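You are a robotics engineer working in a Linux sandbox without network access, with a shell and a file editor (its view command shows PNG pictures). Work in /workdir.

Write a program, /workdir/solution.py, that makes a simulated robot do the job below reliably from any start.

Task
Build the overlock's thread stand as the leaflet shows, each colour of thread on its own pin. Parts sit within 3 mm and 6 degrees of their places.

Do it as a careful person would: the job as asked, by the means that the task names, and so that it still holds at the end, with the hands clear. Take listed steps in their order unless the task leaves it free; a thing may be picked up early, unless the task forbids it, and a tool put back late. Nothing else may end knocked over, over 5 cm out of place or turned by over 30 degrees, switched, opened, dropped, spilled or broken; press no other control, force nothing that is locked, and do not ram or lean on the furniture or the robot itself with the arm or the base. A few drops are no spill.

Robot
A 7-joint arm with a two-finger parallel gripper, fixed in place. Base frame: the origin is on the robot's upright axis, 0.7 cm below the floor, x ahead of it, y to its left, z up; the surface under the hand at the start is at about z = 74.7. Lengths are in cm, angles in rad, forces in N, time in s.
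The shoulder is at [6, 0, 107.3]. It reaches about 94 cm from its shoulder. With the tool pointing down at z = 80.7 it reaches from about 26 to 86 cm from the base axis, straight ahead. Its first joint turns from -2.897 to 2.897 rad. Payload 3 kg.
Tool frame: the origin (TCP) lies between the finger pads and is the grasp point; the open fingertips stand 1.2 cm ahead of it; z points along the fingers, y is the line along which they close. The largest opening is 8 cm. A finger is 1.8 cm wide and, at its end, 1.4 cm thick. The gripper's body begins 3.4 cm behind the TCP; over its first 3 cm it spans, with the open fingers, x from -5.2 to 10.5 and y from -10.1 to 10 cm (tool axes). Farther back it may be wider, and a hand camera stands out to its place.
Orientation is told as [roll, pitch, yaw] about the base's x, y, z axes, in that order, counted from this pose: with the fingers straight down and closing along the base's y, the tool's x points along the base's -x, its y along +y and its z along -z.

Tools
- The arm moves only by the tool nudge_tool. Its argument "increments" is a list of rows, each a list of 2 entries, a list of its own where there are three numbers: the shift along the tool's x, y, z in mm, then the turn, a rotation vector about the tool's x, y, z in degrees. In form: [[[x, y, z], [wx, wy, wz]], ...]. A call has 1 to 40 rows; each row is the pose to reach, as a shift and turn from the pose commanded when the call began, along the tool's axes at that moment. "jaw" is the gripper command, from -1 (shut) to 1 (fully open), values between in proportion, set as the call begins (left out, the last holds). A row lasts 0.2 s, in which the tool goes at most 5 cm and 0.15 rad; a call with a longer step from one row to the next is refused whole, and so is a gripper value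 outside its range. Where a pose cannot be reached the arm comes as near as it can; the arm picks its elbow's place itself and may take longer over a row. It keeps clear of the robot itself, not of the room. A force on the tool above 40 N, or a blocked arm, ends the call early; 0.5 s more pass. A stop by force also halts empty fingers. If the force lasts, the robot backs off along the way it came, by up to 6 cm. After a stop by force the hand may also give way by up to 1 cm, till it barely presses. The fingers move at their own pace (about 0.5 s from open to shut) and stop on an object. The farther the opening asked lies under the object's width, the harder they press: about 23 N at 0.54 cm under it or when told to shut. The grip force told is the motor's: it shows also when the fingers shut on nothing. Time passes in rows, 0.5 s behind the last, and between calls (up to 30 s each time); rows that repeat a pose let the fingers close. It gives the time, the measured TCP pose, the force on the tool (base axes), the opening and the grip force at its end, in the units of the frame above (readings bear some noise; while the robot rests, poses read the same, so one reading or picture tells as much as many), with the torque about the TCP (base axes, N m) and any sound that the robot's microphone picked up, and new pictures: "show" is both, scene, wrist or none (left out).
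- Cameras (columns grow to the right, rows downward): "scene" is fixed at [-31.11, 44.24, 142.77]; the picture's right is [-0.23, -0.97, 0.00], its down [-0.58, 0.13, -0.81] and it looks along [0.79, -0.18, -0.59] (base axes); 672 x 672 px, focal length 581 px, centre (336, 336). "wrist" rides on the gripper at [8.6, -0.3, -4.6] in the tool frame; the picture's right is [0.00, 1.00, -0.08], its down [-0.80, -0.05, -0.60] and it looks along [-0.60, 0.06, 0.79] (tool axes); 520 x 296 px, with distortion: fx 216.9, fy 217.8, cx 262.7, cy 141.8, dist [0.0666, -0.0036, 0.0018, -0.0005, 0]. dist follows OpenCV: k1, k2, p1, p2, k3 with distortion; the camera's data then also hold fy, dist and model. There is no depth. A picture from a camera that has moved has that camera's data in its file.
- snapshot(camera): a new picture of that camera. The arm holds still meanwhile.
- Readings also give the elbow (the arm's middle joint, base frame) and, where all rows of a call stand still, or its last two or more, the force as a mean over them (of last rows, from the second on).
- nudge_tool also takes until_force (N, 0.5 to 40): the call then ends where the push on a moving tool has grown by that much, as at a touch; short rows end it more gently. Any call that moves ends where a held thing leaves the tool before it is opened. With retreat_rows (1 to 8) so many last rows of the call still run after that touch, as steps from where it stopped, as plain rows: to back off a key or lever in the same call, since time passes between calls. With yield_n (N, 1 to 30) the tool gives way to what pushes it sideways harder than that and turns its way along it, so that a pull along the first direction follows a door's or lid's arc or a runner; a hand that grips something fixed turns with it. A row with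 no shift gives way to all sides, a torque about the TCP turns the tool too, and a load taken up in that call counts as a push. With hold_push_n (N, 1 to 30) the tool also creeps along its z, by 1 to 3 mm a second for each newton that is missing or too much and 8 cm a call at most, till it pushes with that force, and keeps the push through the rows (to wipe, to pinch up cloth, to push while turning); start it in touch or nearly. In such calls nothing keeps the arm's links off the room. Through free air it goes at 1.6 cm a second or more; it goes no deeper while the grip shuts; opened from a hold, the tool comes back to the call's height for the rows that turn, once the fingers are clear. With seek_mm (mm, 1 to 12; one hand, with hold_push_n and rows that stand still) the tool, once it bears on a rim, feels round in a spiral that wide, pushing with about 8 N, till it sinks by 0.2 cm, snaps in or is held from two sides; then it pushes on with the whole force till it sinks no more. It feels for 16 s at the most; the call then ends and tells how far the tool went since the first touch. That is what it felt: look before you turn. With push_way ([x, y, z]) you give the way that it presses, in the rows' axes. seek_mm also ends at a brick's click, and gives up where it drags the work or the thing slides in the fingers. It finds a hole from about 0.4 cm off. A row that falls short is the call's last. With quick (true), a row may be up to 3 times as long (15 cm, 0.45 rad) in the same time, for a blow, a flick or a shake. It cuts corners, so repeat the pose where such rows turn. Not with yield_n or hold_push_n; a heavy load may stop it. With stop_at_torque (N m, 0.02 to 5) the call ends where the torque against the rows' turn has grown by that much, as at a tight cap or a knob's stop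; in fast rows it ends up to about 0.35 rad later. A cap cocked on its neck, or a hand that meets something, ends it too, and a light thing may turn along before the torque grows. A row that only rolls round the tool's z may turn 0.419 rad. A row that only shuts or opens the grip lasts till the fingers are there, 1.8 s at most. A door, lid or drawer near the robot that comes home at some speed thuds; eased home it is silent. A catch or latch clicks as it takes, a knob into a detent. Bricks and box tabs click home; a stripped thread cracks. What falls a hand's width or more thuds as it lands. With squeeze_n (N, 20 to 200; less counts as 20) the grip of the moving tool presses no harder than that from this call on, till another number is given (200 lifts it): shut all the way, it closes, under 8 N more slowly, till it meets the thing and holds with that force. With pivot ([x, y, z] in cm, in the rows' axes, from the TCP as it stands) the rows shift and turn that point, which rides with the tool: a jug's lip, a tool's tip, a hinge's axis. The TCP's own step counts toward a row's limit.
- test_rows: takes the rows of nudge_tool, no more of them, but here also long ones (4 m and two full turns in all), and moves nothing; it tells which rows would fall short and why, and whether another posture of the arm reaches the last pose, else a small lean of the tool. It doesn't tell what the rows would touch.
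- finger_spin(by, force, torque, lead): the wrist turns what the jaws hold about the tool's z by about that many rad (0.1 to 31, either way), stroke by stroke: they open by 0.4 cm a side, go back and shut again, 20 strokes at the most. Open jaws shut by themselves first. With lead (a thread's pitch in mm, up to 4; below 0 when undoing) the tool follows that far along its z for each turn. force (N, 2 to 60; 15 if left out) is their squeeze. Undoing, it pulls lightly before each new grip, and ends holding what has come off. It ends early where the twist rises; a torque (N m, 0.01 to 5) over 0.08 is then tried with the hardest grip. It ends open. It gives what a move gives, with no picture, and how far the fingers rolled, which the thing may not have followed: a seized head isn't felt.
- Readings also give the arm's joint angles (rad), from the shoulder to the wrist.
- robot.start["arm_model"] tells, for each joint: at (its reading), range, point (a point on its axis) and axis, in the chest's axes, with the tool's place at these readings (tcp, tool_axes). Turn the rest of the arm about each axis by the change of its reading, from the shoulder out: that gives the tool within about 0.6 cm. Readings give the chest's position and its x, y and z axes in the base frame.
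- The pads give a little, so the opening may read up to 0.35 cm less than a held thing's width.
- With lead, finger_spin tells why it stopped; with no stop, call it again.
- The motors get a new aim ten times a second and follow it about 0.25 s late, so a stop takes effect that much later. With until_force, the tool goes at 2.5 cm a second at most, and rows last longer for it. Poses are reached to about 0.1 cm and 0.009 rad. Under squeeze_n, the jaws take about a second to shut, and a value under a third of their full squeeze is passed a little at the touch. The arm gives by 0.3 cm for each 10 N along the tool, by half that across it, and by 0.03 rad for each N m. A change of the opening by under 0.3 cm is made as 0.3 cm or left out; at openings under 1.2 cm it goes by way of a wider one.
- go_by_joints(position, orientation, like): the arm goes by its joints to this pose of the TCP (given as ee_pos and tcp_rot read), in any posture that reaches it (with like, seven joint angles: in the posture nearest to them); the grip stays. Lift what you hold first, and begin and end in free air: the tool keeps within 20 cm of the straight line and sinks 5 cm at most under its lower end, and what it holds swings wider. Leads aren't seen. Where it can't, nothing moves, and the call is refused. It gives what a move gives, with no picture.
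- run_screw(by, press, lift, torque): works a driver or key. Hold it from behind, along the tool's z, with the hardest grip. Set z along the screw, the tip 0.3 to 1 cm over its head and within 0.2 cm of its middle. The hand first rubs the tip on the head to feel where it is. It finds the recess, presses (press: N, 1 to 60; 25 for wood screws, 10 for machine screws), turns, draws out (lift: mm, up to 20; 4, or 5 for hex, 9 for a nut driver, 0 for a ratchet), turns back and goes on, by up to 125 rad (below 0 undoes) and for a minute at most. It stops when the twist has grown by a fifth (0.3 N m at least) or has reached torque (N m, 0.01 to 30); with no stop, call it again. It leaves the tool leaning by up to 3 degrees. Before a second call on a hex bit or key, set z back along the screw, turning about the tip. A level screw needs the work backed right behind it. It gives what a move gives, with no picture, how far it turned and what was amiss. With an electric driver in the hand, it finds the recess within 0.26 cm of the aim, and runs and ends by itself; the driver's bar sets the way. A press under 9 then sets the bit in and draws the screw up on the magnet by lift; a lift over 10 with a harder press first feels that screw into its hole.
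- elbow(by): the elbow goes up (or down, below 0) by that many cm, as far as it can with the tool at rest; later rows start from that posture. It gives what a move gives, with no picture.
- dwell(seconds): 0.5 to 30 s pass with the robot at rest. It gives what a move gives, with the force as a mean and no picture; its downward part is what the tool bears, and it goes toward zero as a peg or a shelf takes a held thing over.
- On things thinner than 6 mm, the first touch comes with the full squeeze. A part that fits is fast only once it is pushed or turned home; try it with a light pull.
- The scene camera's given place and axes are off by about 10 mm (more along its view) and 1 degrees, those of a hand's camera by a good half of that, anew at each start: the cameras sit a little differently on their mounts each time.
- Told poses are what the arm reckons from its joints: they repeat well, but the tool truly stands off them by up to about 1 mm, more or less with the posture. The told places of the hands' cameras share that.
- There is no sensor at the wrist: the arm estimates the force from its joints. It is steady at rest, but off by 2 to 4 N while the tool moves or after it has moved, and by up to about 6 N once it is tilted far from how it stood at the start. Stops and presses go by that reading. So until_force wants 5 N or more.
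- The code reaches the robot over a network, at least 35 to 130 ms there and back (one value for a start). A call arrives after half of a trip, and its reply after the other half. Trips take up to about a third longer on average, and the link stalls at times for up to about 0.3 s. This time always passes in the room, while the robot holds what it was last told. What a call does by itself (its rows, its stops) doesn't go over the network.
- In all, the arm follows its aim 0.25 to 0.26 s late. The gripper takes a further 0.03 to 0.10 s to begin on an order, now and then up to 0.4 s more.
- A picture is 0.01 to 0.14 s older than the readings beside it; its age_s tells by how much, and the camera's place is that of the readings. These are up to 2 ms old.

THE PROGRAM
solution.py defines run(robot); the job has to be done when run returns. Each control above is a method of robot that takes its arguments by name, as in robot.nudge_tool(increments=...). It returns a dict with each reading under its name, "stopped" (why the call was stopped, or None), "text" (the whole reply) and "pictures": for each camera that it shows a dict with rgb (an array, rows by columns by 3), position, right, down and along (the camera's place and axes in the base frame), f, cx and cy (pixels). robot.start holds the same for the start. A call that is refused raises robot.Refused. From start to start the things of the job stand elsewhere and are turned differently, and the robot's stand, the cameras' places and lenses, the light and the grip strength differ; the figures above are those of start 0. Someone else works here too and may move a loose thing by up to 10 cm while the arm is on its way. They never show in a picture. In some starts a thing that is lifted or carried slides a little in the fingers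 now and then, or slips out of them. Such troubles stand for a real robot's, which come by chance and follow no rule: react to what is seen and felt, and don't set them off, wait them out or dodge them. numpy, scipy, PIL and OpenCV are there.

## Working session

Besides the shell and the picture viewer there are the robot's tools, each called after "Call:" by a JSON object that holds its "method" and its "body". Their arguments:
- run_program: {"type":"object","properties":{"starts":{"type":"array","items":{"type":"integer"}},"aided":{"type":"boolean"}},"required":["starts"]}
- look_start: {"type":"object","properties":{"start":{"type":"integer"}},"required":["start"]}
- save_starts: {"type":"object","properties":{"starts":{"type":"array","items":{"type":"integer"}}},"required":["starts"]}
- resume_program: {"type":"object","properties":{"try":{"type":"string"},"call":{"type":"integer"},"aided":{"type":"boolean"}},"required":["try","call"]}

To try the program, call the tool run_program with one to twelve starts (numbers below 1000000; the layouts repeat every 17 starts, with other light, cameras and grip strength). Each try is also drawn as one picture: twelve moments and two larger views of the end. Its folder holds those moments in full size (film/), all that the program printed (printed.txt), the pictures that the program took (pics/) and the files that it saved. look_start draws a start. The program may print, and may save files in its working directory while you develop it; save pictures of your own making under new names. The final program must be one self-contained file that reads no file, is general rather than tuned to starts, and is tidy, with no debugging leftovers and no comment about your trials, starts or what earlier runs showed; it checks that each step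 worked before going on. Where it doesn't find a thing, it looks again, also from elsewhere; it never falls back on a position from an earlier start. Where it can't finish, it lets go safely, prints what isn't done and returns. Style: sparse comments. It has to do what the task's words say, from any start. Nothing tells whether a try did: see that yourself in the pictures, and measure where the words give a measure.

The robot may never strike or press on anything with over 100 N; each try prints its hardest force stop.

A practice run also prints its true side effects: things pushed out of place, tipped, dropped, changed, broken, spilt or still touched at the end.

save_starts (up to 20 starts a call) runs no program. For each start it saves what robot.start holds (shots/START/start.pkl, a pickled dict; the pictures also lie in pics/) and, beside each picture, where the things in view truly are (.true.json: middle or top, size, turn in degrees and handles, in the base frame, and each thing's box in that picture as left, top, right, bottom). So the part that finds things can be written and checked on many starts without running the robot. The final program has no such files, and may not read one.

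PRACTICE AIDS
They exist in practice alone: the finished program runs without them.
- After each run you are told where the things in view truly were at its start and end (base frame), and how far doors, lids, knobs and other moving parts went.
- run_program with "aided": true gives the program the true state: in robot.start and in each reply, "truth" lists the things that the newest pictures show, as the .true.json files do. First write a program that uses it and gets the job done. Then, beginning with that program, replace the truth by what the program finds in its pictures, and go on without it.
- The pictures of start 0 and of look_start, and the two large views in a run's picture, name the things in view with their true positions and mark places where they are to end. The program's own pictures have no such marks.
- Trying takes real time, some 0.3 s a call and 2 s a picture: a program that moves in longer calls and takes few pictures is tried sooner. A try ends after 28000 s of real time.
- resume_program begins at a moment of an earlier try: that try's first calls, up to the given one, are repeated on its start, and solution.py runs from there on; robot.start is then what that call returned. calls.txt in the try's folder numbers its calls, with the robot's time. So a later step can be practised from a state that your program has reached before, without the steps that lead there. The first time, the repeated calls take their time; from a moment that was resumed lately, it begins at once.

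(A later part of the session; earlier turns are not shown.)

View /workdir/runs/002_start14/pics/000_scene.png

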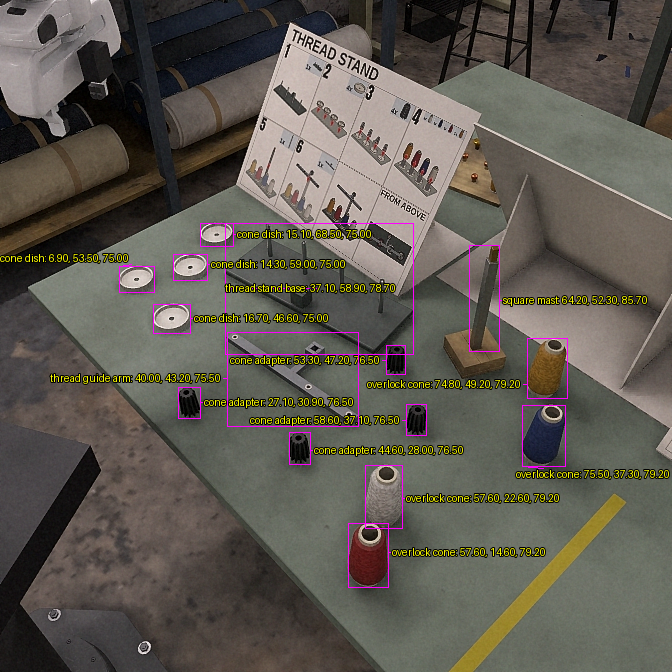

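```bash
cd /workdir; cat > tmp3.py <<'E'
import pickle,json,cv2,numpy as np
ims=[]
for i in range(12):
    s=pickle.load(open(f'shots/{i}/start.pkl','rb'))
    im=s['pictures']['wrist']['rgb'][...,::-1].copy()
    cv2.putText(im,str(i),(10,30),0,1,(0,255,255),2)
    ims.append(im)
cv2.imwrite('pics/w.png',np.vstack([np.hstack(ims[3*k:3*k+3]) for k in range(4)]))
E
python tmp3.py; tail -n +232 out1.txt | head -90 | cut -c1-90
```

```text
    cone dish [-2.7, 71.5, 73.9] [5.4, 5.4, 0.9] -153.0 0 [73.5, 74.4] [296, 459, 329, 485
    mast block [49.5, 49.8, 74.8] [6.5, 6.5, 2.6] -26.0 0 [73.5, 76.0] [379, 283, 414, 313
    overlock cone [39.5, 62.9, 77.9] [4.4, 4.4, 8.8] 86.0 0 [73.5, 82.2] [328, 291, 350, 3
    overlock cone [61.4, 52.1, 77.9] [4.4, 4.4, 8.8] 22.0 0 [73.5, 82.2] [367, 238, 387, 2
    overlock cone [38.3, 55.0, 77.9] [4.4, 4.4, 8.8] 28.0 0 [73.5, 82.2] [367, 293, 390, 3
    overlock cone [63.8, 33.9, 77.9] [4.4, 4.4, 8.8] -115.0 0 [73.5, 82.2] [445, 231, 466,
    square mast [49.5, 49.8, 84.0] [1.3, 1.3, 19.6] 55.0 0 [74.2, 93.8] [391, 215, 404, 29
    thread guide arm [23.2, 57.8, 74.4] [23.7, 7.1, 1.9] -40.0 0 [73.5, 75.3] [349, 349, 4
    thread stand base [13.9, 76.4, 77.3] [29.2, 10.5, 7.8] 148.0 0 [73.5, 81.2] [207, 343,
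13 [40.78, 5.5, 103.55] [0.0, 0.0, -0.002] [-91.25  55.72 186.4 ] [ 0.7956 -0.137  -0.5901
    cone adapter [27.2, 38.1, 75.7] [3.1, 3.1, 4.3] 81.0 0 [73.6, 77.9] [312, 437, 330, 46
    cone adapter [37.1, 16.4, 75.7] [3.1, 3.1, 4.3] 167.0 0 [73.6, 77.9] [418, 388, 435, 4
    cone adapter [26.3, 29.2, 75.7] [3.1, 3.1, 4.3] -145.0 0 [73.6, 77.9] [363, 434, 380, 
    cone adapter [61.4, -1.5, 75.7] [3.1, 3.1, 4.3] 180.0 0 [73.6, 77.9] [473, 307, 488, 3
    cone dish [31.1, 44.4, 74.1] [6.3, 6.3, 1.1] -141.0 0 [73.6, 74.6] [265, 432, 300, 460
    cone dish [19.5, 43.8, 74.1] [6.3, 6.3, 1.1] -64.0 0 [73.6, 74.6] [276, 477, 313, 508]
    cone dish [26.1, 57.9, 74.1] [6.3, 6.3, 1.1] 30.0 0 [73.6, 74.6] [189, 460, 226, 490]
    cone dish [47.1, 61.1, 74.1] [6.3, 6.3, 1.1] -150.0 0 [73.6, 74.6] [168, 387, 201, 412
    mast block [72.7, 16.6, 75.1] [7.6, 7.6, 3.0] -61.0 0 [73.5, 76.6] [361, 284, 408, 319
    overlock cone [67.3, 7.5, 78.7] [5.2, 5.2, 10.3] -166.0 0 [73.6, 83.8] [421, 271, 444,
    overlock cone [59.6, 14.4, 78.7] [5.2, 5.2, 10.3] -59.0 0 [73.5, 83.8] [397, 294, 422,
    overlock cone [45.8, 12.8, 78.7] [5.2, 5.2, 10.3] 90.0 0 [73.5, 83.8] [421, 332, 447, 
    overlock cone [86.0, 9.7, 78.7] [5.2, 5.2, 10.3] -146.0 0 [73.5, 83.8] [391, 229, 414,
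    square mast [72.7, 16.6, 85.9] [1.5, 1.5, 22.9] -53.0 0 [74.4, 97.3] [381, 208, 393, 2
    thread guide arm [46.5, 28.8, 74.6] [27.6, 8.3, 2.2] -40.0 0 [73.5, 75.7] [326, 349, 4
    thread stand base [59.5, 35.4, 78.1] [34.1, 12.3, 9.1] -58.0 0 [73.6, 82.6] [224, 294,
14 [10.1, 47.16, 110.62] [0.0, 0.0, 0.0] [ 65.91 -23.78 156.15] [-0.1942  0.6584 -0.7272] 
    cone adapter [27.1, 30.9, 76.5] [2.8, 2.8, 3.9] 111.0 0 [74.5, 78.5] [178, 387, 200, 4
    cone adapter [44.6, 28.0, 76.5] [2.8, 2.8, 3.9] -153.0 0 [74.5, 78.5] [289, 432, 310, 
    cone adapter [58.6, 37.1, 76.5] [2.8, 2.8, 3.9] 84.0 0 [74.5, 78.5] [406, 404, 426, 43
    cone adapter [53.3, 47.2, 76.5] [2.8, 2.8, 3.9] 100.0 0 [74.5, 78.5] [386, 345, 405, 3
    cone dish [14.3, 59.0, 75.0] [5.7, 5.7, 1.0] 137.0 0 [74.5, 75.5] [173, 254, 207, 280]
    cone dish [6.9, 53.5, 75.0] [5.7, 5.7, 1.0] 47.0 0 [74.5, 75.5] [119, 266, 154, 292]
    cone dish [15.1, 68.5, 75.0] [5.7, 5.7, 1.0] 179.0 0 [74.5, 75.5] [200, 223, 233, 246]
    cone dish [16.7, 46.6, 75.0] [5.7, 5.7, 1.0] -51.0 0 [74.5, 75.5] [153, 304, 190, 333]
    overlock cone [74.8, 49.2, 79.2] [4.7, 4.7, 9.3] -77.0 0 [74.5, 83.9] [527, 338, 567, 
    overlock cone [57.6, 14.6, 79.2] [4.7, 4.7, 9.3] 153.0 0 [74.5, 83.9] [348, 523, 388, 
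    overlock cone [75.5, 37.3, 79.2] [4.7, 4.7, 9.3] 173.0 0 [74.5, 83.9] [522, 405, 565, 
    overlock cone [57.6, 22.6, 79.2] [4.7, 4.7, 9.3] 57.0 0 [74.5, 83.9] [365, 465, 402, 5
    square mast [64.2, 52.3, 85.7] [1.4, 1.4, 20.9] 117.0 0 [75.3, 96.2] [469, 245, 499, 3
    thread guide arm [40.0, 43.2, 75.5] [25.2, 7.6, 2.0] -24.0 0 [74.5, 76.5] [227, 332, 3
    thread stand base [37.1, 58.9, 78.7] [31.1, 11.2, 8.3] 160.0 0 [74.5, 82.8] [225, 223,
15 [14.89, 44.85, 105.55] [0.0, 0.0, 0.0] [ 69.58 -11.61 156.34] [-0.1967  0.5917 -0.7818]
    cone adapter [31.6, 48.3, 75.5] [2.7, 2.7, 3.7] 45.0 0 [73.6, 77.3] [221, 302, 238, 32
    cone adapter [59.9, 37.9, 75.5] [2.7, 2.7, 3.7] -147.0 0 [73.6, 77.3] [375, 402, 393, 
    cone adapter [50.0, 18.4, 75.5] [2.7, 2.7, 3.7] 146.0 0 [73.6, 77.3] [258, 505, 280, 5
    cone adapter [59.3, 13.7, 75.5] [2.7, 2.7, 3.7] 37.0 0 [73.6, 77.3] [316, 564, 338, 59
    cone dish [23.9, 75.4, 74.1] [5.4, 5.4, 0.9] 177.0 0 [73.6, 74.5] [236, 192, 265, 215]
    cone dish [28.2, 64.5, 74.1] [5.4, 5.4, 0.9] -165.0 0 [73.6, 74.5] [234, 235, 265, 260
    cone dish [21.7, 54.6, 74.1] [5.4, 5.4, 0.9] -25.0 0 [73.6, 74.5] [175, 265, 208, 292]
    cone dish [24.5, 40.3, 74.1] [5.4, 5.4, 0.9] 90.0 0 [73.6, 74.5] [150, 331, 186, 362]
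    overlock cone [49.7, 31.0, 78.0] [4.5, 4.5, 8.8] -56.0 0 [73.6, 82.4] [284, 400, 316, 
    overlock cone [81.2, 44.2, 78.0] [4.5, 4.5, 8.8] -46.0 0 [73.6, 82.4] [527, 381, 568, 
    overlock cone [59.4, 28.1, 78.0] [4.5, 4.5, 8.8] 57.0 0 [73.6, 82.4] [345, 439, 379, 4
    overlock cone [36.1, 41.7, 78.0] [4.5, 4.5, 8.8] 99.0 0 [73.6, 82.4] [222, 317, 254, 3
    square mast [66.1, 32.4, 84.2] [1.3, 1.3, 19.7] 120.0 0 [74.3, 94.1] [414, 377, 440, 4
    thread guide arm [46.6, 48.6, 74.5] [23.8, 7.2, 1.9] -29.0 0 [73.6, 75.5] [254, 304, 3
    thread stand base [52.6, 59.8, 77.5] [29.4, 10.6, 7.8] -25.0 0 [73.6, 81.4] [291, 238,
16 [40.58, 5.41, 108.08] [0.0, 0.0, 0.002] [ 75.92 -40.31 160.03] [-0.2462  0.6202 -0.7448
    cone adapter [45.5, 51.4, 75.3] [3.1, 3.1, 4.3] -45.0 0 [73.1, 77.4] [351, 230, 368, 2
    cone adapter [28.4, 48.1, 75.3] [3.1, 3.1, 4.3] -15.0 0 [73.1, 77.4] [258, 218, 275, 2
    cone adapter [59.9, 9.2, 75.3] [3.1, 3.1, 4.3] 66.0 0 [73.1, 77.4] [342, 444, 364, 476
    cone adapter [40.5, 23.1, 75.3] [3.1, 3.1, 4.3] 21.0 0 [73.1, 77.4] [259, 334, 278, 36
    cone dish [23.3, 29.3, 73.6] [6.2, 6.2, 1.1] 90.0 0 [73.1, 74.2] [172, 284, 210, 314]
    cone dish [35.1, 41.1, 73.6] [6.2, 6.2, 1.1] 158.0 0 [73.1, 74.2] [266, 258, 302, 286]
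    cone dish [38.4, 52.6, 73.6] [6.2, 6.2, 1.1] -76.0 0 [73.1, 74.2] [309, 223, 343, 249]
    cone dish [32.3, 60.0, 73.6] [6.2, 6.2, 1.1] -64.0 0 [73.1, 74.2] [295, 193, 327, 217]
    overlock cone [71.6, -2.6, 78.2] [5.1, 5.1, 10.2] 128.0 0 [73.1, 83.3] [388, 526, 431,
    overlock cone [79.3, 27.4, 78.2] [5.1, 5.1, 10.2] 71.0 0 [73.1, 83.3] [503, 359, 545, 
    overlock cone [48.9, 11.0, 78.2] [5.1, 5.1, 10.2] 51.0 0 [73.1, 83.3] [267, 382, 303, 
    overlock cone [87.3, 3.0, 78.2] [5.1, 5.1, 10.2] 113.0 0 [73.1, 83.3] [522, 530, 574, 
    square mast [76.3, 10.7, 85.3] [1.5, 1.5, 22.7] -56.0 0 [74.0, 96.7] [465, 389, 506, 4
    thread guide arm [46.6, 27.9, 74.2] [27.5, 8.3, 2.1] -48.0 0 [73.1, 75.3] [266, 288, 3
    thread stand base [58.5, 36.0, 77.6] [33.9, 12.2, 9.0] -52.0 0 [73.1, 82.1] [337, 242,
17 [37.34, -21.19, 102.08] [0.0, 0.0, 0.0] [-15.62  41.11 162.16] [ 0.6249 -0.1834 -0.7589
    cone adapter [16.3, 41.1, 76.6] [2.7, 2.7, 3.7] -134.0 0 [74.7, 78.5] [274, 542, 292, 
    cone adapter [51.5, -7.1, 76.6] [2.7, 2.7, 3.7] 103.0 0 [74.7, 78.5] [464, 320, 479, 3
    cone adapter [31.3, 18.3, 76.6] [2.7, 2.7, 3.7] -42.0 0 [74.7, 78.5] [382, 427, 397, 4
    cone adapter [40.3, 42.9, 76.6] [2.7, 2.7, 3.7] 16.0 0 [74.7, 78.5] [239, 417, 254, 43
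    cone dish [34.7, 29.8, 75.2] [5.4, 5.4, 0.9] 115.0 0 [74.7, 75.6] [309, 426, 338, 455]
    cone dish [28.3, 55.0, 75.2] [5.4, 5.4, 0.9] -166.0 0 [74.7, 75.6] [170, 491, 204, 524
    cone dish [39.5, 52.9, 75.2] [5.4, 5.4, 0.9] 40.0 0 [74.7, 75.6] [177, 433, 208, 462]
    cone dish [24.8, 41.2, 75.2] [5.4, 5.4, 0.9] 122.0 0 [74.7, 75.6] [256, 489, 289, 523]
    overlock cone [82.5, 3.6, 79.2] [4.5, 4.5, 8.9] 83.0 0 [74.7, 83.6] [369, 220, 387, 25
    overlock cone [45.3, 9.0, 79.2] [4.5, 4.5, 8.9] -38.0 0 [74.7, 83.6] [400, 340, 423, 3
    overlock cone [73.9, -7.4, 79.2] [4.5, 4.5, 8.9] -157.0 0 [74.7, 83.6] [424, 234, 445,
    overlock cone [60.7, 1.7, 79.2] [4.5, 4.5, 8.9] -70.0 0 [74.7, 83.6] [407, 280, 429, 3
    square mast [73.8, 8.0, 85.4] [1.3, 1.3, 19.8] 31.0 0 [75.5, 95.3] [368, 204, 380, 273
    thread guide arm [53.4, 20.3, 75.6] [24.0, 7.2, 1.9] -33.0 0 [74.7, 76.6] [327, 314, 3
    thread stand base [63.0, 27.9, 78.6] [29.6, 10.7, 7.9] -46.0 0 [74.7, 82.6] [238, 274,
```

View /workdir/pics/w.png

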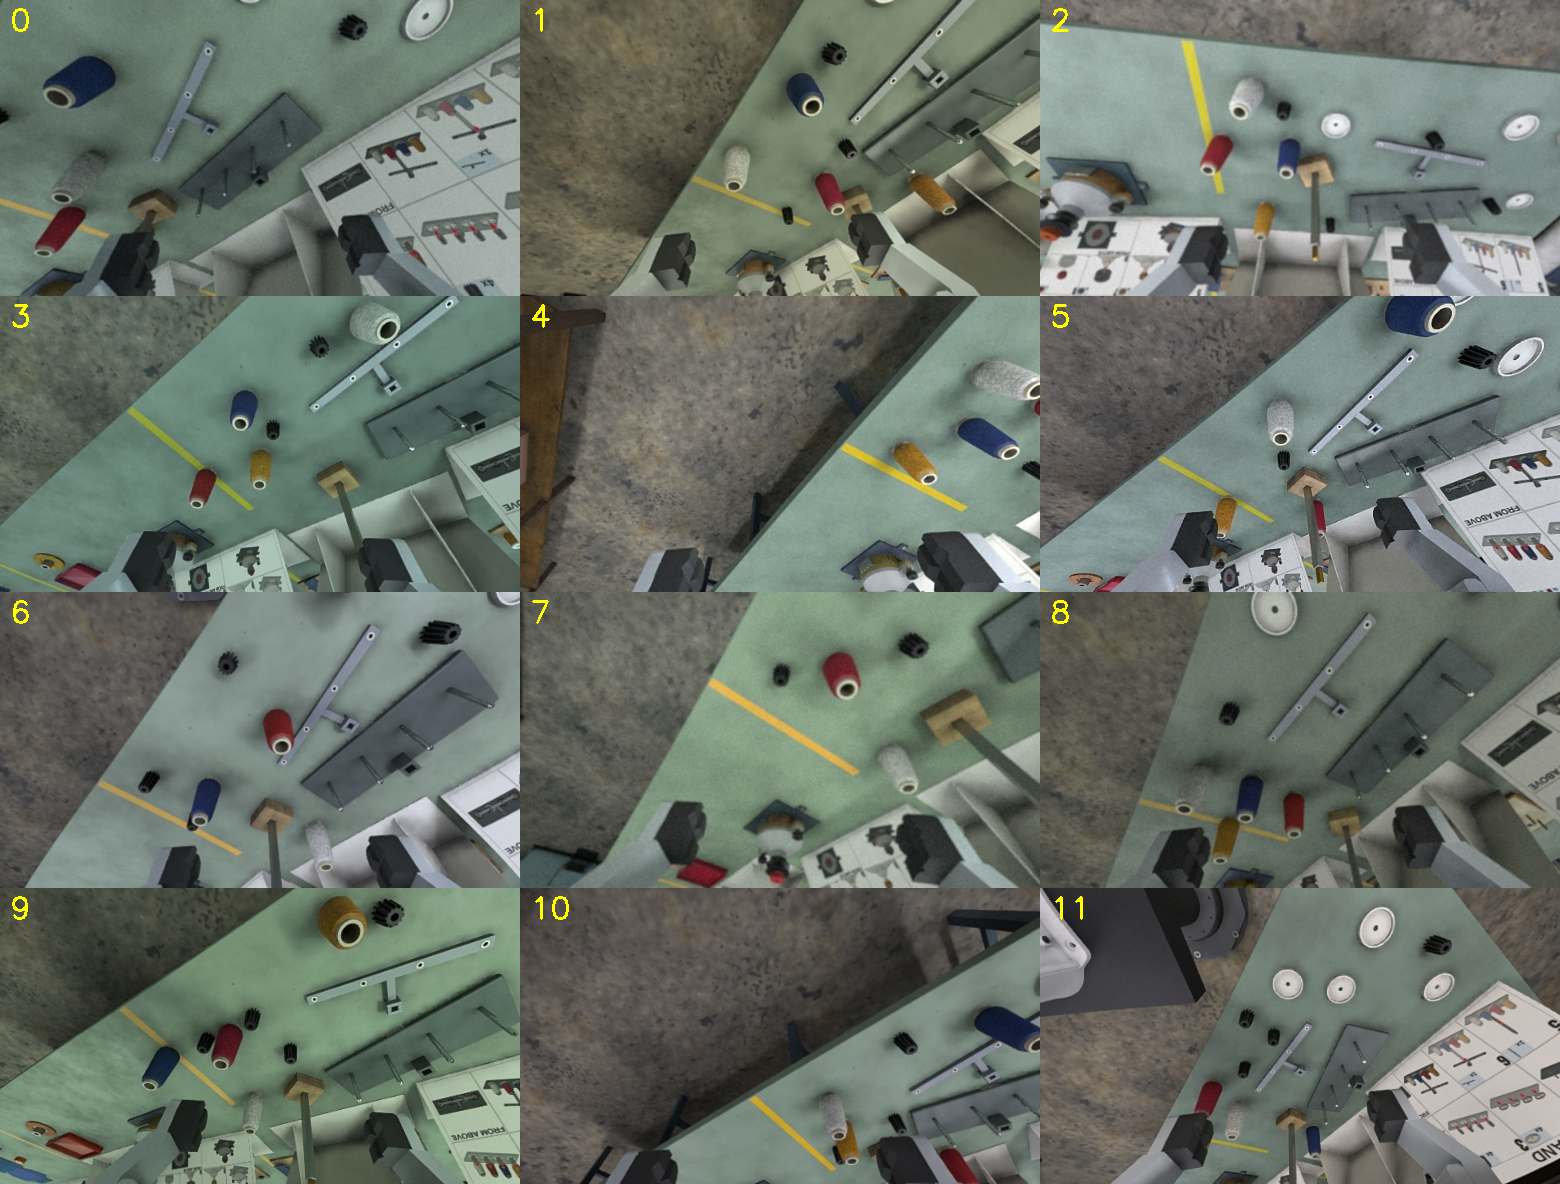

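```bash
mkdir -p /workdir/src /workdir/dev; cd /workdir; cat > dev/explore1.py <<'E'
import numpy as np, pickle, os, time
from scipy.spatial.transform import Rotation as Rot
R0=np.diag([-1.,1,-1]); UP=np.array([0,0,1.])
def frame(psi,th):
    h=np.array([np.cos(psi),np.sin(psi),0]); x=np.cos(th)*h+np.sin(th)*UP; z=np.sin(th)*h-np.cos(th)*UP
    return np.column_stack([x,np.cross(z,x),z])
class A:
    def __init__(s,robot):
        s.r=robot; s.log=[]; s.take(robot.start); s.psi=-np.pi; s.th=0
        s.cp=s.p.copy(); s.cR=s.R.copy()
    def take(s,o):
        s.o=o; s.log.append(o)
        if 'ee_pos' in o:
            s.p=np.array(o['ee_pos']); s.R=Rot.from_euler('xyz',o['tcp_rot']).as_matrix()@R0
        return o
    def go(s,p,psi,th,show='wrist',**k):
        p=np.array(p,float); psi=np.radians(psi); th=np.radians(th)
        n=int(max(np.linalg.norm(p-s.cp)/3,np.hypot(psi-s.psi,th-s.th)/0.12))+1
        rows=[]
        for t in list(np.arange(1,n+1)/n)+[1,1]:
            q=s.cp+(p-s.cp)*t; R=frame(s.psi+(psi-s.psi)*t,s.th+(th-s.th)*t)
            rows.append([(s.cR.T@(q-s.cp)*10).tolist(),np.degrees(Rot.from_matrix(s.cR.T@R).as_rotvec()).tolist()])
        t=s.r.test_rows(increments=rows)
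        print('TEST',{k:v for k,v in t.items()})
        t0=time.time()
        o=s.take(s.r.nudge_tool(increments=rows,show=show,**k))
        s.cp=p; s.cR=frame(psi,th); s.psi=psi; s.th=th
        print('err',np.round(s.p-p,2),np.round(Rot.from_matrix(s.cR.T@s.R).as_rotvec(),4),o['joint angles'],o['wrist_force'],o['stopped'],round(time.time()-t0,1))
        return o
    def look(s,target,psi,th,dist):
        R=frame(np.radians(psi),np.radians(th))
        cam=np.array(target)-R@np.array([-0.6,0,0.8])*dist
        return s.go(cam-R@np.array([8.6,-.3,-4.6]),psi,th)
def run(robot):
    print(os.getcwd(),os.listdir('.'))
    a=A(robot)
    a.go([43,25,112],-120,0)
    a.go([43,25,112],-40,10)
    o=a.go([43,25,110],30,37)
    print(o['text']); print(o.keys())
    a.go([55,0,110],10,37)
    a.go([30,45,110],55,37)
    a.look([34.7,29.8,75],45,37,18)
    a.look([34.7,29.8,75],45,37,13)
    a.look([31.3,18.3,78.5],40,37,13)
    a.go([35,25,95],40,37,show='none')
    a.look([45.3,9,83.6],20,37,13)
    a.go([45,15,98],40,37,show='none')
    a.look([54.7,22.4,76.6],45,37,13)
    a.look([53.4,20.3,76.6],45,37,20)
    a.look([63,27.9,82.6],44,37,20)
    a.look([63,27.9,82.6],44,37,13)
    a.take(robot.snapshot(camera='scene'))
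    a.look([65.5,30.5,79],44,37,17)
    a.look([62,27,82.6],44,70,13)
    a.take(robot.snapshot(camera='scene'))
    a.go([55,20,104],30,50,show='none')
    a.look([73.8,8,95.3],25,37,13)
    a.look([73.8,8,95.3],25,60,16)
    a.look([73.8,8,90],25,80,22)
    a.take(robot.snapshot(camera='scene'))
    a.look([56,57,87],40,90,26)
    a.take(robot.snapshot(camera='scene'))
    print(a.o.keys())
    pickle.dump(a.log,open('log.pkl','wb'))
E
cp dev/explore1.py solution.py
```

```text
(no output)
```

Call:
{"method": "run_program", "body": {"starts": [0], "aided": true}}

```text
start 0: the program ran to its end; ended at 57 s after 48 calls; force stops 1, the hardest at 40 N; side effects: none; picture: runs/003_start0/film.png
truly, at the start (base frame, cm): thread stand base middle [63.0, 27.9, 78.6], turned -46.0 degrees; cone dish middle [34.7, 29.8, 75.2], turned 115.0 degrees; cone adapter middle [16.3, 41.1, 76.6], turned -134.0 degrees; overlock cone middle [82.5, 3.6, 79.2], turned 83.0 degrees; cone dish middle [28.4, 55.0, 75.2], turned -166.0 degrees; cone adapter middle [51.5, -7.1, 76.6], turned 103.0 degrees; overlock cone middle [45.3, 9.0, 79.2], turned -38.0 degrees; cone dish middle [39.5, 52.9, 75.2], turned 40.0 degrees; cone adapter middle [31.3, 18.3, 76.6], turned -42.0 degrees; overlock cone middle [73.9, -7.5, 79.2], turned -157.0 degrees; cone dish middle [24.8, 41.2, 75.2], turned 122.0 degrees; cone adapter middle [40.3, 42.9, 76.6], turned 16.0 degrees; overlock cone middle [60.7, 1.7, 79.2], turned -70.0 degrees; square mast middle [73.8, 8.0, 85.4], turned 31.0 degrees; thread guide arm middle [53.4, 20.3, 75.6], turned -33.0 degrees; leaflet middle [60.1, 61.1, 87.8], turned -50.0 degrees
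truly, at the end (base frame, cm): thread stand base middle [63.0, 27.9, 78.6], turned -46.0 degrees; cone dish middle [34.7, 29.8, 75.2], turned 115.0 degrees; cone adapter middle [16.3, 41.1, 76.6], turned -134.0 degrees; overlock cone middle [82.5, 3.6, 79.2], turned 83.0 degrees; cone dish middle [28.4, 55.0, 75.2], turned -166.0 degrees; cone adapter middle [51.5, -7.1, 76.6], turned 103.0 degrees; overlock cone middle [45.3, 9.0, 79.2], turned -38.0 degrees; cone dish middle [39.5, 52.9, 75.2], turned 40.0 degrees; cone adapter middle [31.3, 18.3, 76.6], turned -42.0 degrees; overlock cone middle [73.9, -7.5, 79.2], turned -157.0 degrees; cone dish middle [24.8, 41.2, 75.2], turned 122.0 degrees; cone adapter middle [40.3, 42.9, 76.6], turned 16.0 degrees; overlock cone middle [60.7, 1.7, 79.2], turned -70.0 degrees; square mast middle [73.8, 8.0, 85.4], turned 31.0 degrees; thread guide arm middle [53.4, 20.3, 75.6], turned -33.0 degrees; leaflet middle [60.1, 61.1, 87.8], turned -50.0 degrees
(row 7: joint 2, 5 at its end (1 is at the shoulder); short by 1.1 cm and 0.017 rad; another posture of the arm reaches the last pose)', 'truth': [{'name': 'thread stand base', 'centre': [63.0, 27.9, 78.6], 'size': [29.6, 10.7, 7.9], 'yaw': -46.0, 'tilt': 0, 'foot_top_z': [74.7, 82.6]}, {'name': 'cone dish', 'centre': [34.7, 29.8, 75.2], 'size': [5.4, 5.4, 0.9], 'yaw': 115.0, 'tilt': 0, 'foot_top_z': [74.7, 75.6]}, {'name': 'cone adapter', 'centre': [16.3, 41.1, 76.6], 'size': [2.7, 2.7, 3.7], 'yaw': -134.0, 'tilt': 0, 'foot_top_z': [74.7, 78.5]}, {'name': 'overlock cone', 'centre': [82.5, 3.6, 79.2], 'size': [4.5, 4.5, 8.9], 'yaw': 83.0, 'tilt': 0, 'foot_top_z': [74.7, 83.6]}, {'name': 'cone dish', 'centre': [28.4, 55.0, 75.2], 'size': [5.4, 5.4, 0.9], 'yaw': -166.0, 'tilt':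 0, 'foot_top_z': [74.7, 75.6]}, {'name': 'cone adapter', 'centre': [51.5, -7.1, 76.6], 'size': [2.7, 2.7, 3.7], 'yaw': 103.0, 'tilt': 0, 'foot_top_z': [74.7, 78.5]}, {'name': 'overlock cone', 'centre': [45.3, 9.0, 79.2], 'size': [4.5, 4.5, 8.9], 'yaw': -38.0, 'tilt': 0, 'foot_top_z': [74.7, 83.6]}, {'name': 'cone dish', 'centre': [39.5, 52.9, 75.2], 'size': [5.4, 5.4, 0.9], 'yaw': 40.0, 'tilt': 0, 'foot_top_z': [74.7, 75.6]}, {'name': 'cone adapter', 'centre': [31.3, 18.3, 76.6], 'size': [2.7, 2.7, 3.7], 'yaw': -42.0, 'tilt': 0, 'foot_top_z': [74.7, 78.5]}, {'name': 'overlock cone', 'centre': [73.9, -7.5, 79.2], 'size': [4.5, 4.5, 8.9], 'yaw': -157.0, 'tilt': 0, 'foot_top_z': [74.7, 83.6]}, {'name': 'cone dish', 'centre': [24.8, 41.2, 75.2], 'size': [5.4, 5.4, 0.9], 'yaw': 122.0, 'tilt': 0, 'foot_top_z': [74.7, 75.6]}, {'name': 'cone adapter', 'centre': [40.3, 42.9, 76.6], 'size': [2.7, 2.7, 3.7], 'yaw': 16.0, 'tilt': 0, 'foot_top_z': [74.7, 78.5]}, {'name': 'overlock cone', 'centre': [60.7, 1.7, 79.2], 'size': [4.5, 4.5, 8.9], 'yaw': -70.0, 'tilt': 0, 'foot_top_z': [74.7, 83.6]}, {'name': 'square mast', 'centre': [73.8, 8.0, 85.4], 'size': [1.3, 1.3, 19.8], 'yaw': 31.0, 'tilt': 0, 'foot_top_z': [75.5, 95.3]}, {'name': 'thread guide arm', 'centre': [53.4, 20.3, 75.6], 'size': [24.0, 7.2, 1.9], 'yaw': -33.0, 'tilt': 0, 'foot_top_z': [74.7, 76.6]}, {'name': 'mast block', 'centre': [73.8, 8.0, 76.0], 'size': [6.6, 6.6, 2.6], 'yaw': -65.0, 'tilt': 0, 'foot_top_z': [74.7, 77.3]}], 'pictures': {}}
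err [ 16.83 -13.05   1.51] [-0.0985 -0.3442 -0.0346] [2.203, -1.724, -1.702, 2.251, -2.861, 0.794, -1.972] [-1.4, -0.1, -1.2] None 1.5
dict_keys(['stopped', 'text', 'taken', 'truth', 'pictures'])
```

```bash
cd /workdir/runs/003_start0; ls . pics; sed "s/'truth.*//" printed.txt | cut -c1-330; head -5 calls.txt | cut -c1-200
```

```text
.:
calls.txt
film
film.png
log.pkl
pics
printed.txt
solution.py

pics:
000_scene.json
000_scene.png
000_wrist.json
000_wrist.png
002_wrist.json
002_wrist.png
004_wrist.json
004_wrist.png
007_wrist.json
007_wrist.png
009_wrist.json
009_wrist.png
012_wrist.json
012_wrist.png
014_wrist.json
014_wrist.png
017_wrist.json
017_wrist.png
019_wrist.json
019_wrist.png
024_wrist.json
024_wrist.png
028_wrist.json
028_wrist.png
031_wrist.json
031_wrist.png
033_wrist.json
033_wrist.png
035_wrist.json
035_wrist.png
037_scene.json
037_scene.png
039_wrist.json
039_wrist.png
041_wrist.json
041_wrist.png
042_scene.json
042_scene.png
046_wrist.json
046_wrist.png
049_wrist.json
049_wrist.png
051_wrist.json
051_wrist.png
052_scene.json
052_scene.png
054_wrist.json
054_wrist.png
055_scene.json
055_scene.png
/workdir/runs/003_start0 ['.link', 'solution.py', 'printed.txt', 'pics']
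TEST {'stopped': None, 'text': 'every row is in reach', 'every row is in reach': '', 
err [-0.01  0.04  0.01] [ 0.     -0.004   0.0022] [0.726, -0.344, -0.119, 2.307, -0.044, 1.175, -0.415] [-0.2, 0.3, -0.2] None 1.7
TEST {'stopped': None, 'text': 'every row is in reach', 'every row is in reach': '', 
err [0.03 0.   0.04] [0.0014 0.0035 0.0034] [0.906, -0.372, -0.223, 2.335, -0.279, 1.152, -1.632] [0.2, -1.3, -1.4] None 1.7
TEST {'stopped': None, 'text': 'every row is in reach', 'every row is in reach': '', 
err [-0.05  0.01  0.03] [-0.001   0.0032 -0.004 ] [0.986, -0.616, -0.461, 2.758, -0.756, 0.374, -2.524] [0.1, -0.5, -0.2] None 1.8
time: 10.0
ee_pos: [42.95, 25.01, 110.03]
tcp_rot: [0.004, 0.649, -2.613]
wrist_force: [0.1, -0.5, -0.2]
mean force: [0.03, -0.55, -0.26]
moment: [0.13, -0.15, 0.11]
gripper_width: 8.02
gripper_force: 0.1
joint angles: [0.986, -0.616, -0.461, 2.758, -0.756, 0.374, -2.524]
elbow: [2.29, -12.2, 137.4]
joints allow a turn about the tool's z of: [5.76, -1.396]
chest position: [-0.0, 0.01, 107.3]
chest axes: [[1.0, 0.0, 0.0], [0.0, 1.0, 0.0], [0.0, 0.0, 1.0]]
dict_keys(['stopped', 'text', 'time', 'ee_pos', 'tcp_rot', 'wrist_force', 'mean force', 'moment', 'gripper_width', 'gripper_force', 'joint angles', 'elbow', "joints allow a turn about the tool's z of", 'chest position', 'chest axes', 
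TEST {'stopped': None, 'text': 'every row is in reach', 'every row is in reach': '', 
err [ 0.   -0.02 -0.01] [ 0.003  -0.0018 -0.    ] [0.81, -0.602, -0.888, 2.621, -0.803, 0.375, -2.777] [0.6, 0.1, -2.4] None 1.6
TEST {'stopped': None, 'text': 'every row is in reach', 'every row is in reach': '', 
err [-0.02 -0.01 -0.02] [-0.0008  0.0032  0.0011] [1.389, -0.363, -0.353, 2.594, -0.599, 0.283, -2.559] [-0.6, 0.1, 0.7] None 2.2
TEST {'stopped': None, 'text': 'every row is in reach', 'every row is in reach': '', 
err [ 0.02  0.02 -0.01] [ 0.0013  0.0032 -0.0018] [2.463, -0.236, -1.82, 2.733, -2.834, 0.307, -0.552] [-0.9, -0.2, -1.1] None 2.1
TEST {'stopped': None, 'text': 'every row is in reach', 'every row is in reach': '', 
err [-0.04  0.03  0.02] [ 0.0007  0.0012 -0.001 ] [2.578, -0.553, -2.077, 2.735, -2.775, 0.527, -0.883] [-1.1, -0.3, -0.3] None 0.9
TEST {'stopped': None, 'text': "would fall short: row 2, 3, 4, 5, 6, 7 (row 2: the arm would meet the robot's body; short by 0.3 cm and 0.0 rad; no clear posture reaches the last pose from here; it does with the tool turned by [-0.175, 0.192, 0.0] rad about the base axes)", 'would fall short': "row 2, 3, 4, 5, 6, 7 (row 2: the a
err [ 2.23  6.96 -2.18] [ 0.0302  0.0003 -0.0427] [2.3, -0.501, -1.913, 2.854, -2.831, 0.508, -0.869] [0.0, -1.2, -0.5] None 0.7
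TEST {'stopped': None, 'text': 'every row is in reach', 'every row is in reach': '', 
err [ 1.72  7.37 -2.22] [ 0.0322  0.0002 -0.0427] [2.047, -0.141, -1.412, 2.56, -2.304, 0.058, -1.012] [0.0, -0.5, -1.7] None 1.0
TEST {'stopped': None, 'text': 'every row is in reach', 'every row is in reach': '', 
err [ 2.67  7.7  -2.24] [ 0.0337 -0.0037 -0.0476] [1.995, -0.419, -1.855, 2.653, -2.588, 0.298, -1.004] [-0.2, 0.7, -2.2] None 1.4
TEST {'stopped': None, 'text': 'every row is in reach', 'every row is in reach': '', 
err [ 2.24  7.96 -2.21] [ 0.0347 -0.0018 -0.0435] [2.117, -0.199, -1.833, 2.395, -2.4, -0.175, -1.23] [-1.8, 0.2, -2.0] None 1.0
TEST {'stopped': None, 'text': 'every row is in reach', 'every row is in reach': '', 
err [ 1.97  8.28 -2.24] [ 0.0323 -0.0037 -0.0457] [2.532, -0.976, -2.25, 2.149, -2.337, 0.244, -1.819] [-0.2, -0.3, -0.4] None 1.4
TEST {'stopped': None, 'text': 'every row is in reach', 'every row is in reach': '', 
err [ 2.09  8.24 -2.28] [ 0.0337 -0.0038 -0.0449] [2.44, -0.73, -2.189, 2.269, -2.183, 0.12, -1.848] [-0.3, -1.4, 0.0] None 1.0
TEST {'stopped': None, 'text': 'every row is in reach', 'every row is in reach': '', 
err [ 1.7   8.71 -2.22] [ 0.0295 -0.0017 -0.0445] [2.566, -0.852, -2.091, 2.046, -1.534, 0.293, -2.438] [0.3, -0.6, -0.9] None 1.2
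TEST {'stopped': None, 'text': 'every row is in reach', 'every row is in reach': '', 
err [ 1.65  8.74 -2.31] [ 0.0295 -0.0017 -0.0445] [2.627, -1.018, -2.171, 1.967, -1.812, 0.305, -2.274] [-0.9, 0.3, -0.2] None 1.0
TEST {'stopped': None, 'text': 'every row is in reach', 'every row is in reach': '', 
err [ 1.51  8.84 -2.27] [ 0.0304 -0.0037 -0.0445] [2.665, -1.114, -2.119, 1.869, -1.747, 0.389, -2.381] [-1.1, -0.3, -1.1] None 0.8
TEST {'stopped': None, 'text': 'would fall short: row 5, 6, 7 (row 5: joint 2, 5 at its end (1 is at the shoulder); short by 1.2 cm and 0.105 rad; another posture of the arm reaches the last pose)', 'would fall short': 'row 5, 6, 7 (row 5: joint 2, 5 at its end (1 is at the shoulder); short by 1.2 cm and 0.105 rad; another postu
err [ 3.53 10.51 -0.75] [ 0.0447 -0.2237 -0.0216] [2.402, -1.447, -1.977, 1.96, -2.672, 0.37, -1.89] [-0.2, -0.7, -0.6] stopped in row 5: the force on the tool passed its limit at 40 N (the readings are from after the stop); the commanded pose is now the measured one 1.0
TEST {'stopped': None, 'text': 'every row is in reach', 'every row is in reach': '', 
err [ 6.85 13.88 -0.44] [ 0.     -0.2209 -0.0787] [2.36, -0.846, -1.676, 2.08, -1.524, 0.698, -2.253] [-1.0, 1.0, -0.9] None 1.1
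TEST {'stopped': None, 'text': 'every row is in reach', 'every row is in reach': '', 
err [ 6.8  13.82 -0.62] [-0.0352 -0.2127 -0.0938] [2.433, -1.038, -1.845, 1.672, -1.295, 0.906, -2.73] [0.2, 0.1, 0.7] None 1.4
TEST {'stopped': None, 'text': 'every row is in reach', 'every row is in reach': '', 
err [ 7.05 13.87 -0.09] [-0.0009 -0.2173 -0.098 ] [2.255, -1.012, -1.869, 1.885, -1.768, 0.459, -2.351] [0.4, 1.1, -1.0] None 1.1
TEST {'stopped': None, 'text': 'every row is in reach', 'every row is in reach': '', 
err [ 6.69 13.19  1.21] [ 0.0349 -0.2162 -0.0886] [2.011, -1.281, -1.763, 2.075, -2.681, 0.41, -1.794] [-0.1, 0.7, -2.1] None 1.0
TEST {'stopped': None, 'text': 'would fall short: row 7, 8, 9, 10, 11, 12, 13, 14, 15, 16, 17, 18 (row 7: joint 2, 5 at its end (1 is at the shoulder); short by 1.1 cm and 0.017 rad; another posture of the arm reaches the last pose)', 'would fall short': 'row 7, 8, 9, 10, 11, 12, 13, 14, 15, 16, 17, 18 (row 7: joint 2, 5 at its 
err [ 16.83 -13.05   1.51] [-0.0985 -0.3442 -0.0346] [2.203, -1.724, -1.702, 2.251, -2.861, 0.794, -1.972] [-1.4, -0.1, -1.2] None 1.5
dict_keys(['stopped', 'text', 'taken', 
1 0.1 s test_rows
2 3.0 s nudge_tool
3 3.1 s test_rows
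4 6.6 s nudge_tool
5 6.8 s test_rows
```

View /workdir/runs/003_start0/film.png

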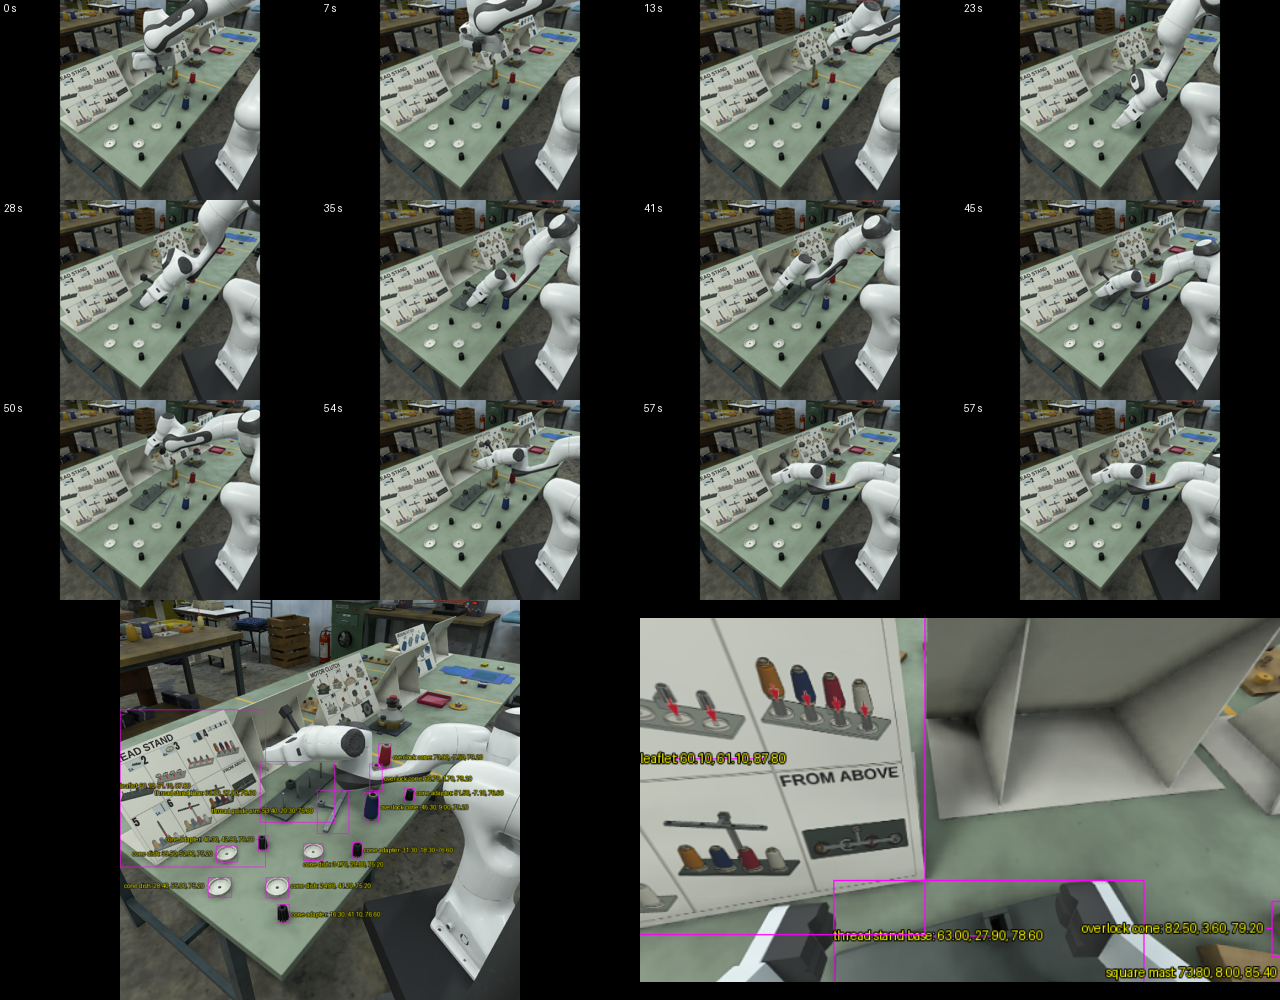

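```bash
cd /workdir; cat > dev/ik1.py <<'E'
import numpy as np,pickle
from scipy.spatial.transform import Rotation as Rot
np.set_printoptions(precision=3,suppress=True,linewidth=150)
L=pickle.load(open('runs/003_start0/log.pkl','rb'))
m=L[0]['arm_model']; at=np.array(m['at']); P=np.array(m['point'])+L[0]['chest position']; A=np.array(m['axis']); A/=np.linalg.norm(A,axis=1)[:,None]
T=np.array(m['tcp'])+L[0]['chest position']; TA=np.array(m['tool_axes']).T; rng=np.array(m['range'])
R0=np.diag([-1.,1,-1]);UP=np.array([0,0,1.])
def fk(q):
    R=np.eye(3);t=np.zeros(3);ps=[];ax=[]
    for i in range(7):
        ps.append(R@P[i]+t);ax.append(R@A[i])
        r=Rot.from_rotvec(A[i]*(q[i]-at[i])).as_matrix()
        t=R@(P[i]-r@P[i])+t;R=R@r
    p=R@T+t;ps=np.array(ps);ax=np.array(ax)
    return p,R@TA,np.vstack([np.cross(ax,p-ps).T,ax.T])
def frame(psi,th):
    h=np.array([np.cos(psi),np.sin(psi),0]); x=np.cos(th)*h+np.sin(th)*UP; z=np.sin(th)*h-np.cos(th)*UP
    return np.column_stack([x,np.cross(z,x),z])
def ik(q,p,R,lock=False):
    q=q.copy()
    for k in range(30):
        a,B,J=fk(q); e=np.r_[p-a,Rot.from_matrix(R@B.T).as_rotvec()]
        if lock: J[:,2]=0
        d=np.linalg.pinv(J)@e; q+=d*min(1,.2/abs(d).max())
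        if abs(e).max()<1e-4: break
    return q
if __name__=='__main__':
  for a,b in zip(L[:7],L[1:8]):
    q=np.array(a['joint angles']); p0,Ra,_=fk(q); p1=np.array(b['ee_pos']); Rb=Rot.from_euler('xyz',b['tcp_rot']).as_matrix()@R0
    w=Rot.from_matrix(Rb@Ra.T).as_rotvec()
    for t in np.linspace(0,1,20): q=ik(q,p0+(p1-p0)*t,Rot.from_rotvec(w*t).as_matrix()@Ra)
    print(q,np.array(b['joint angles'])-q,fk(np.array(b['joint angles']))[0]-p1)
  for z in (76,85,96):
   for th in (0,20,30,45):
    q=np.array([0,0.5,0,1.5,0,1,-np.pi]); out=[]
    for r in (50,55,60,65,70,75,80,85,90):
        q=ik(q,np.array([6+r,0,z]),frame(0,np.radians(th)),True); ok=np.linalg.norm(fk(q)[0]-[6+r,0,z])<.01
        out.append(f'{r}:{q[5]:.2f}/{q[3]:.2f}' if ok else '-')
    print(z,th,*out)
E
python dev/ik1.py; cat > dev/sheet.py <<'E'
import sys,cv2,numpy as np,os
def sheet(ims,out,cols=3,names=None):
    h=max(i.shape[0] for i in ims); w=max(i.shape[1] for i in ims)
    rows=(len(ims)+cols-1)//cols
    S=np.zeros((rows*h,cols*w,3),np.uint8)
    for k,i in enumerate(ims):
        y,x=k//cols*h,k%cols*w
        S[y:y+i.shape[0],x:x+i.shape[1]]=i
        if names: cv2.putText(S,str(names[k]),(x+4,y+16),0,.55,(0,255,255),1,cv2.LINE_AA)
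    cv2.imwrite(out,S)
if __name__=='__main__':
    cols=int(sys.argv[1]); f=float(sys.argv[2]); fs=sys.argv[3:]
    sheet([cv2.resize(cv2.imread(x),None,fx=f,fy=f,interpolation=cv2.INTER_CUBIC if f>1 else cv2.INTER_AREA) for x in fs],'/workdir/pics/s.png',cols,[os.path.basename(x)[:-4] for x in fs])
E
python dev/sheet.py 3 1 runs/003_start0/pics/0{07,12,14,17,19,24,28,31,33,35,39,41}_wrist.png
```

```text
[ 0.744 -0.345 -0.135  2.308 -0.048  1.173 -0.41 ] [-0.018  0.001  0.016 -0.001  0.004  0.002 -0.005] [ 0.004 -0.032 -0.019]
[ 0.898 -0.372 -0.216  2.336 -0.278  1.151 -1.634] [ 0.008 -0.    -0.007 -0.001 -0.001  0.001  0.002] [-0.003  0.028  0.002]
[ 0.991 -0.617 -0.466  2.757 -0.764  0.375 -2.517] [-0.005  0.001  0.005  0.001  0.008 -0.001 -0.007] [ 0.003 -0.029 -0.016]
[ 0.796 -0.593 -0.875  2.623 -0.782  0.369 -2.791] [ 0.014 -0.009 -0.013 -0.002 -0.021  0.006  0.014] [-0.008  0.048  0.018]
[ 1.396 -0.365 -0.359  2.592 -0.603  0.286 -2.555] [-0.007  0.002  0.006  0.002  0.004 -0.003 -0.004] [ 0.013 -0.033 -0.088]
[ 1.3    0.053 -0.486  2.712 -3.155  0.266  0.05 ] [ 1.163 -0.289 -1.334  0.021  0.321  0.041 -0.602] [-0.004  0.042 -0.005]
[ 2.703 -0.458 -2.143  2.723 -2.83   0.489 -0.723] [-0.125 -0.095  0.066  0.012  0.055  0.038 -0.16 ] [ 0.103 -0.004 -0.001]
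76 0 50:0.29/2.35 55:0.38/2.18 60:0.48/1.99 65:0.59/1.78 70:0.71/1.53 75:0.86/1.21 - - -
76 20 50:-0.27/2.52 55:-0.17/2.36 60:-0.07/2.19 65:0.04/2.01 70:0.15/1.80 75:0.27/1.56 80:0.42/1.26 85:0.67/0.75 -
76 30 50:-0.56/2.55 55:-0.45/2.41 60:-0.34/2.24 65:-0.23/2.07 70:-0.12/1.88 75:0.00/1.65 80:0.14/1.39 85:0.33/1.01 -
76 45 50:-0.97/2.54 55:-0.85/2.40 60:-0.74/2.26 65:-0.62/2.09 70:-0.50/1.91 75:-0.38/1.70 80:-0.24/1.46 85:-0.07/1.13 -
85 0 50:0.49/2.40 55:0.56/2.22 60:0.64/2.03 65:0.73/1.82 70:0.84/1.58 75:0.97/1.27 80:1.21/0.75 - -
85 20 50:-0.06/2.60 55:0.02/2.44 60:0.10/2.27 65:0.18/2.08 70:0.28/1.88 75:0.39/1.64 80:0.52/1.36 85:0.71/0.95 -
85 30 50:-0.35/2.67 55:-0.27/2.51 60:-0.18/2.34 65:-0.09/2.16 70:0.00/1.97 75:0.11/1.75 80:0.23/1.50 85:0.39/1.17 -
85 45 50:-0.80/2.70 55:-0.70/2.55 60:-0.60/2.39 65:-0.50/2.22 70:-0.40/2.04 75:-0.29/1.84 80:-0.17/1.60 85:-0.02/1.31 90:0.20/0.87
96 0 50:0.76/2.36 55:0.81/2.19 60:0.86/2.00 65:0.94/1.79 70:1.03/1.54 75:1.16/1.22 80:1.44/0.57 - -
96 20 50:0.25/2.61 55:0.29/2.44 60:0.34/2.27 65:0.40/2.08 70:0.48/1.88 75:0.57/1.65 80:0.68/1.37 85:0.86/0.95 -
96 30 50:-0.03/2.70 55:0.01/2.54 60:0.07/2.37 65:0.13/2.19 70:0.20/2.00 75:0.29/1.78 80:0.39/1.53 85:0.53/1.21 -
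96 45 50:-0.48/2.79 55:-0.42/2.63 60:-0.36/2.47 65:-0.29/2.30 70:-0.21/2.11 75:-0.12/1.91 80:-0.02/1.68 85:0.11/1.41 90:0.28/1.02
```

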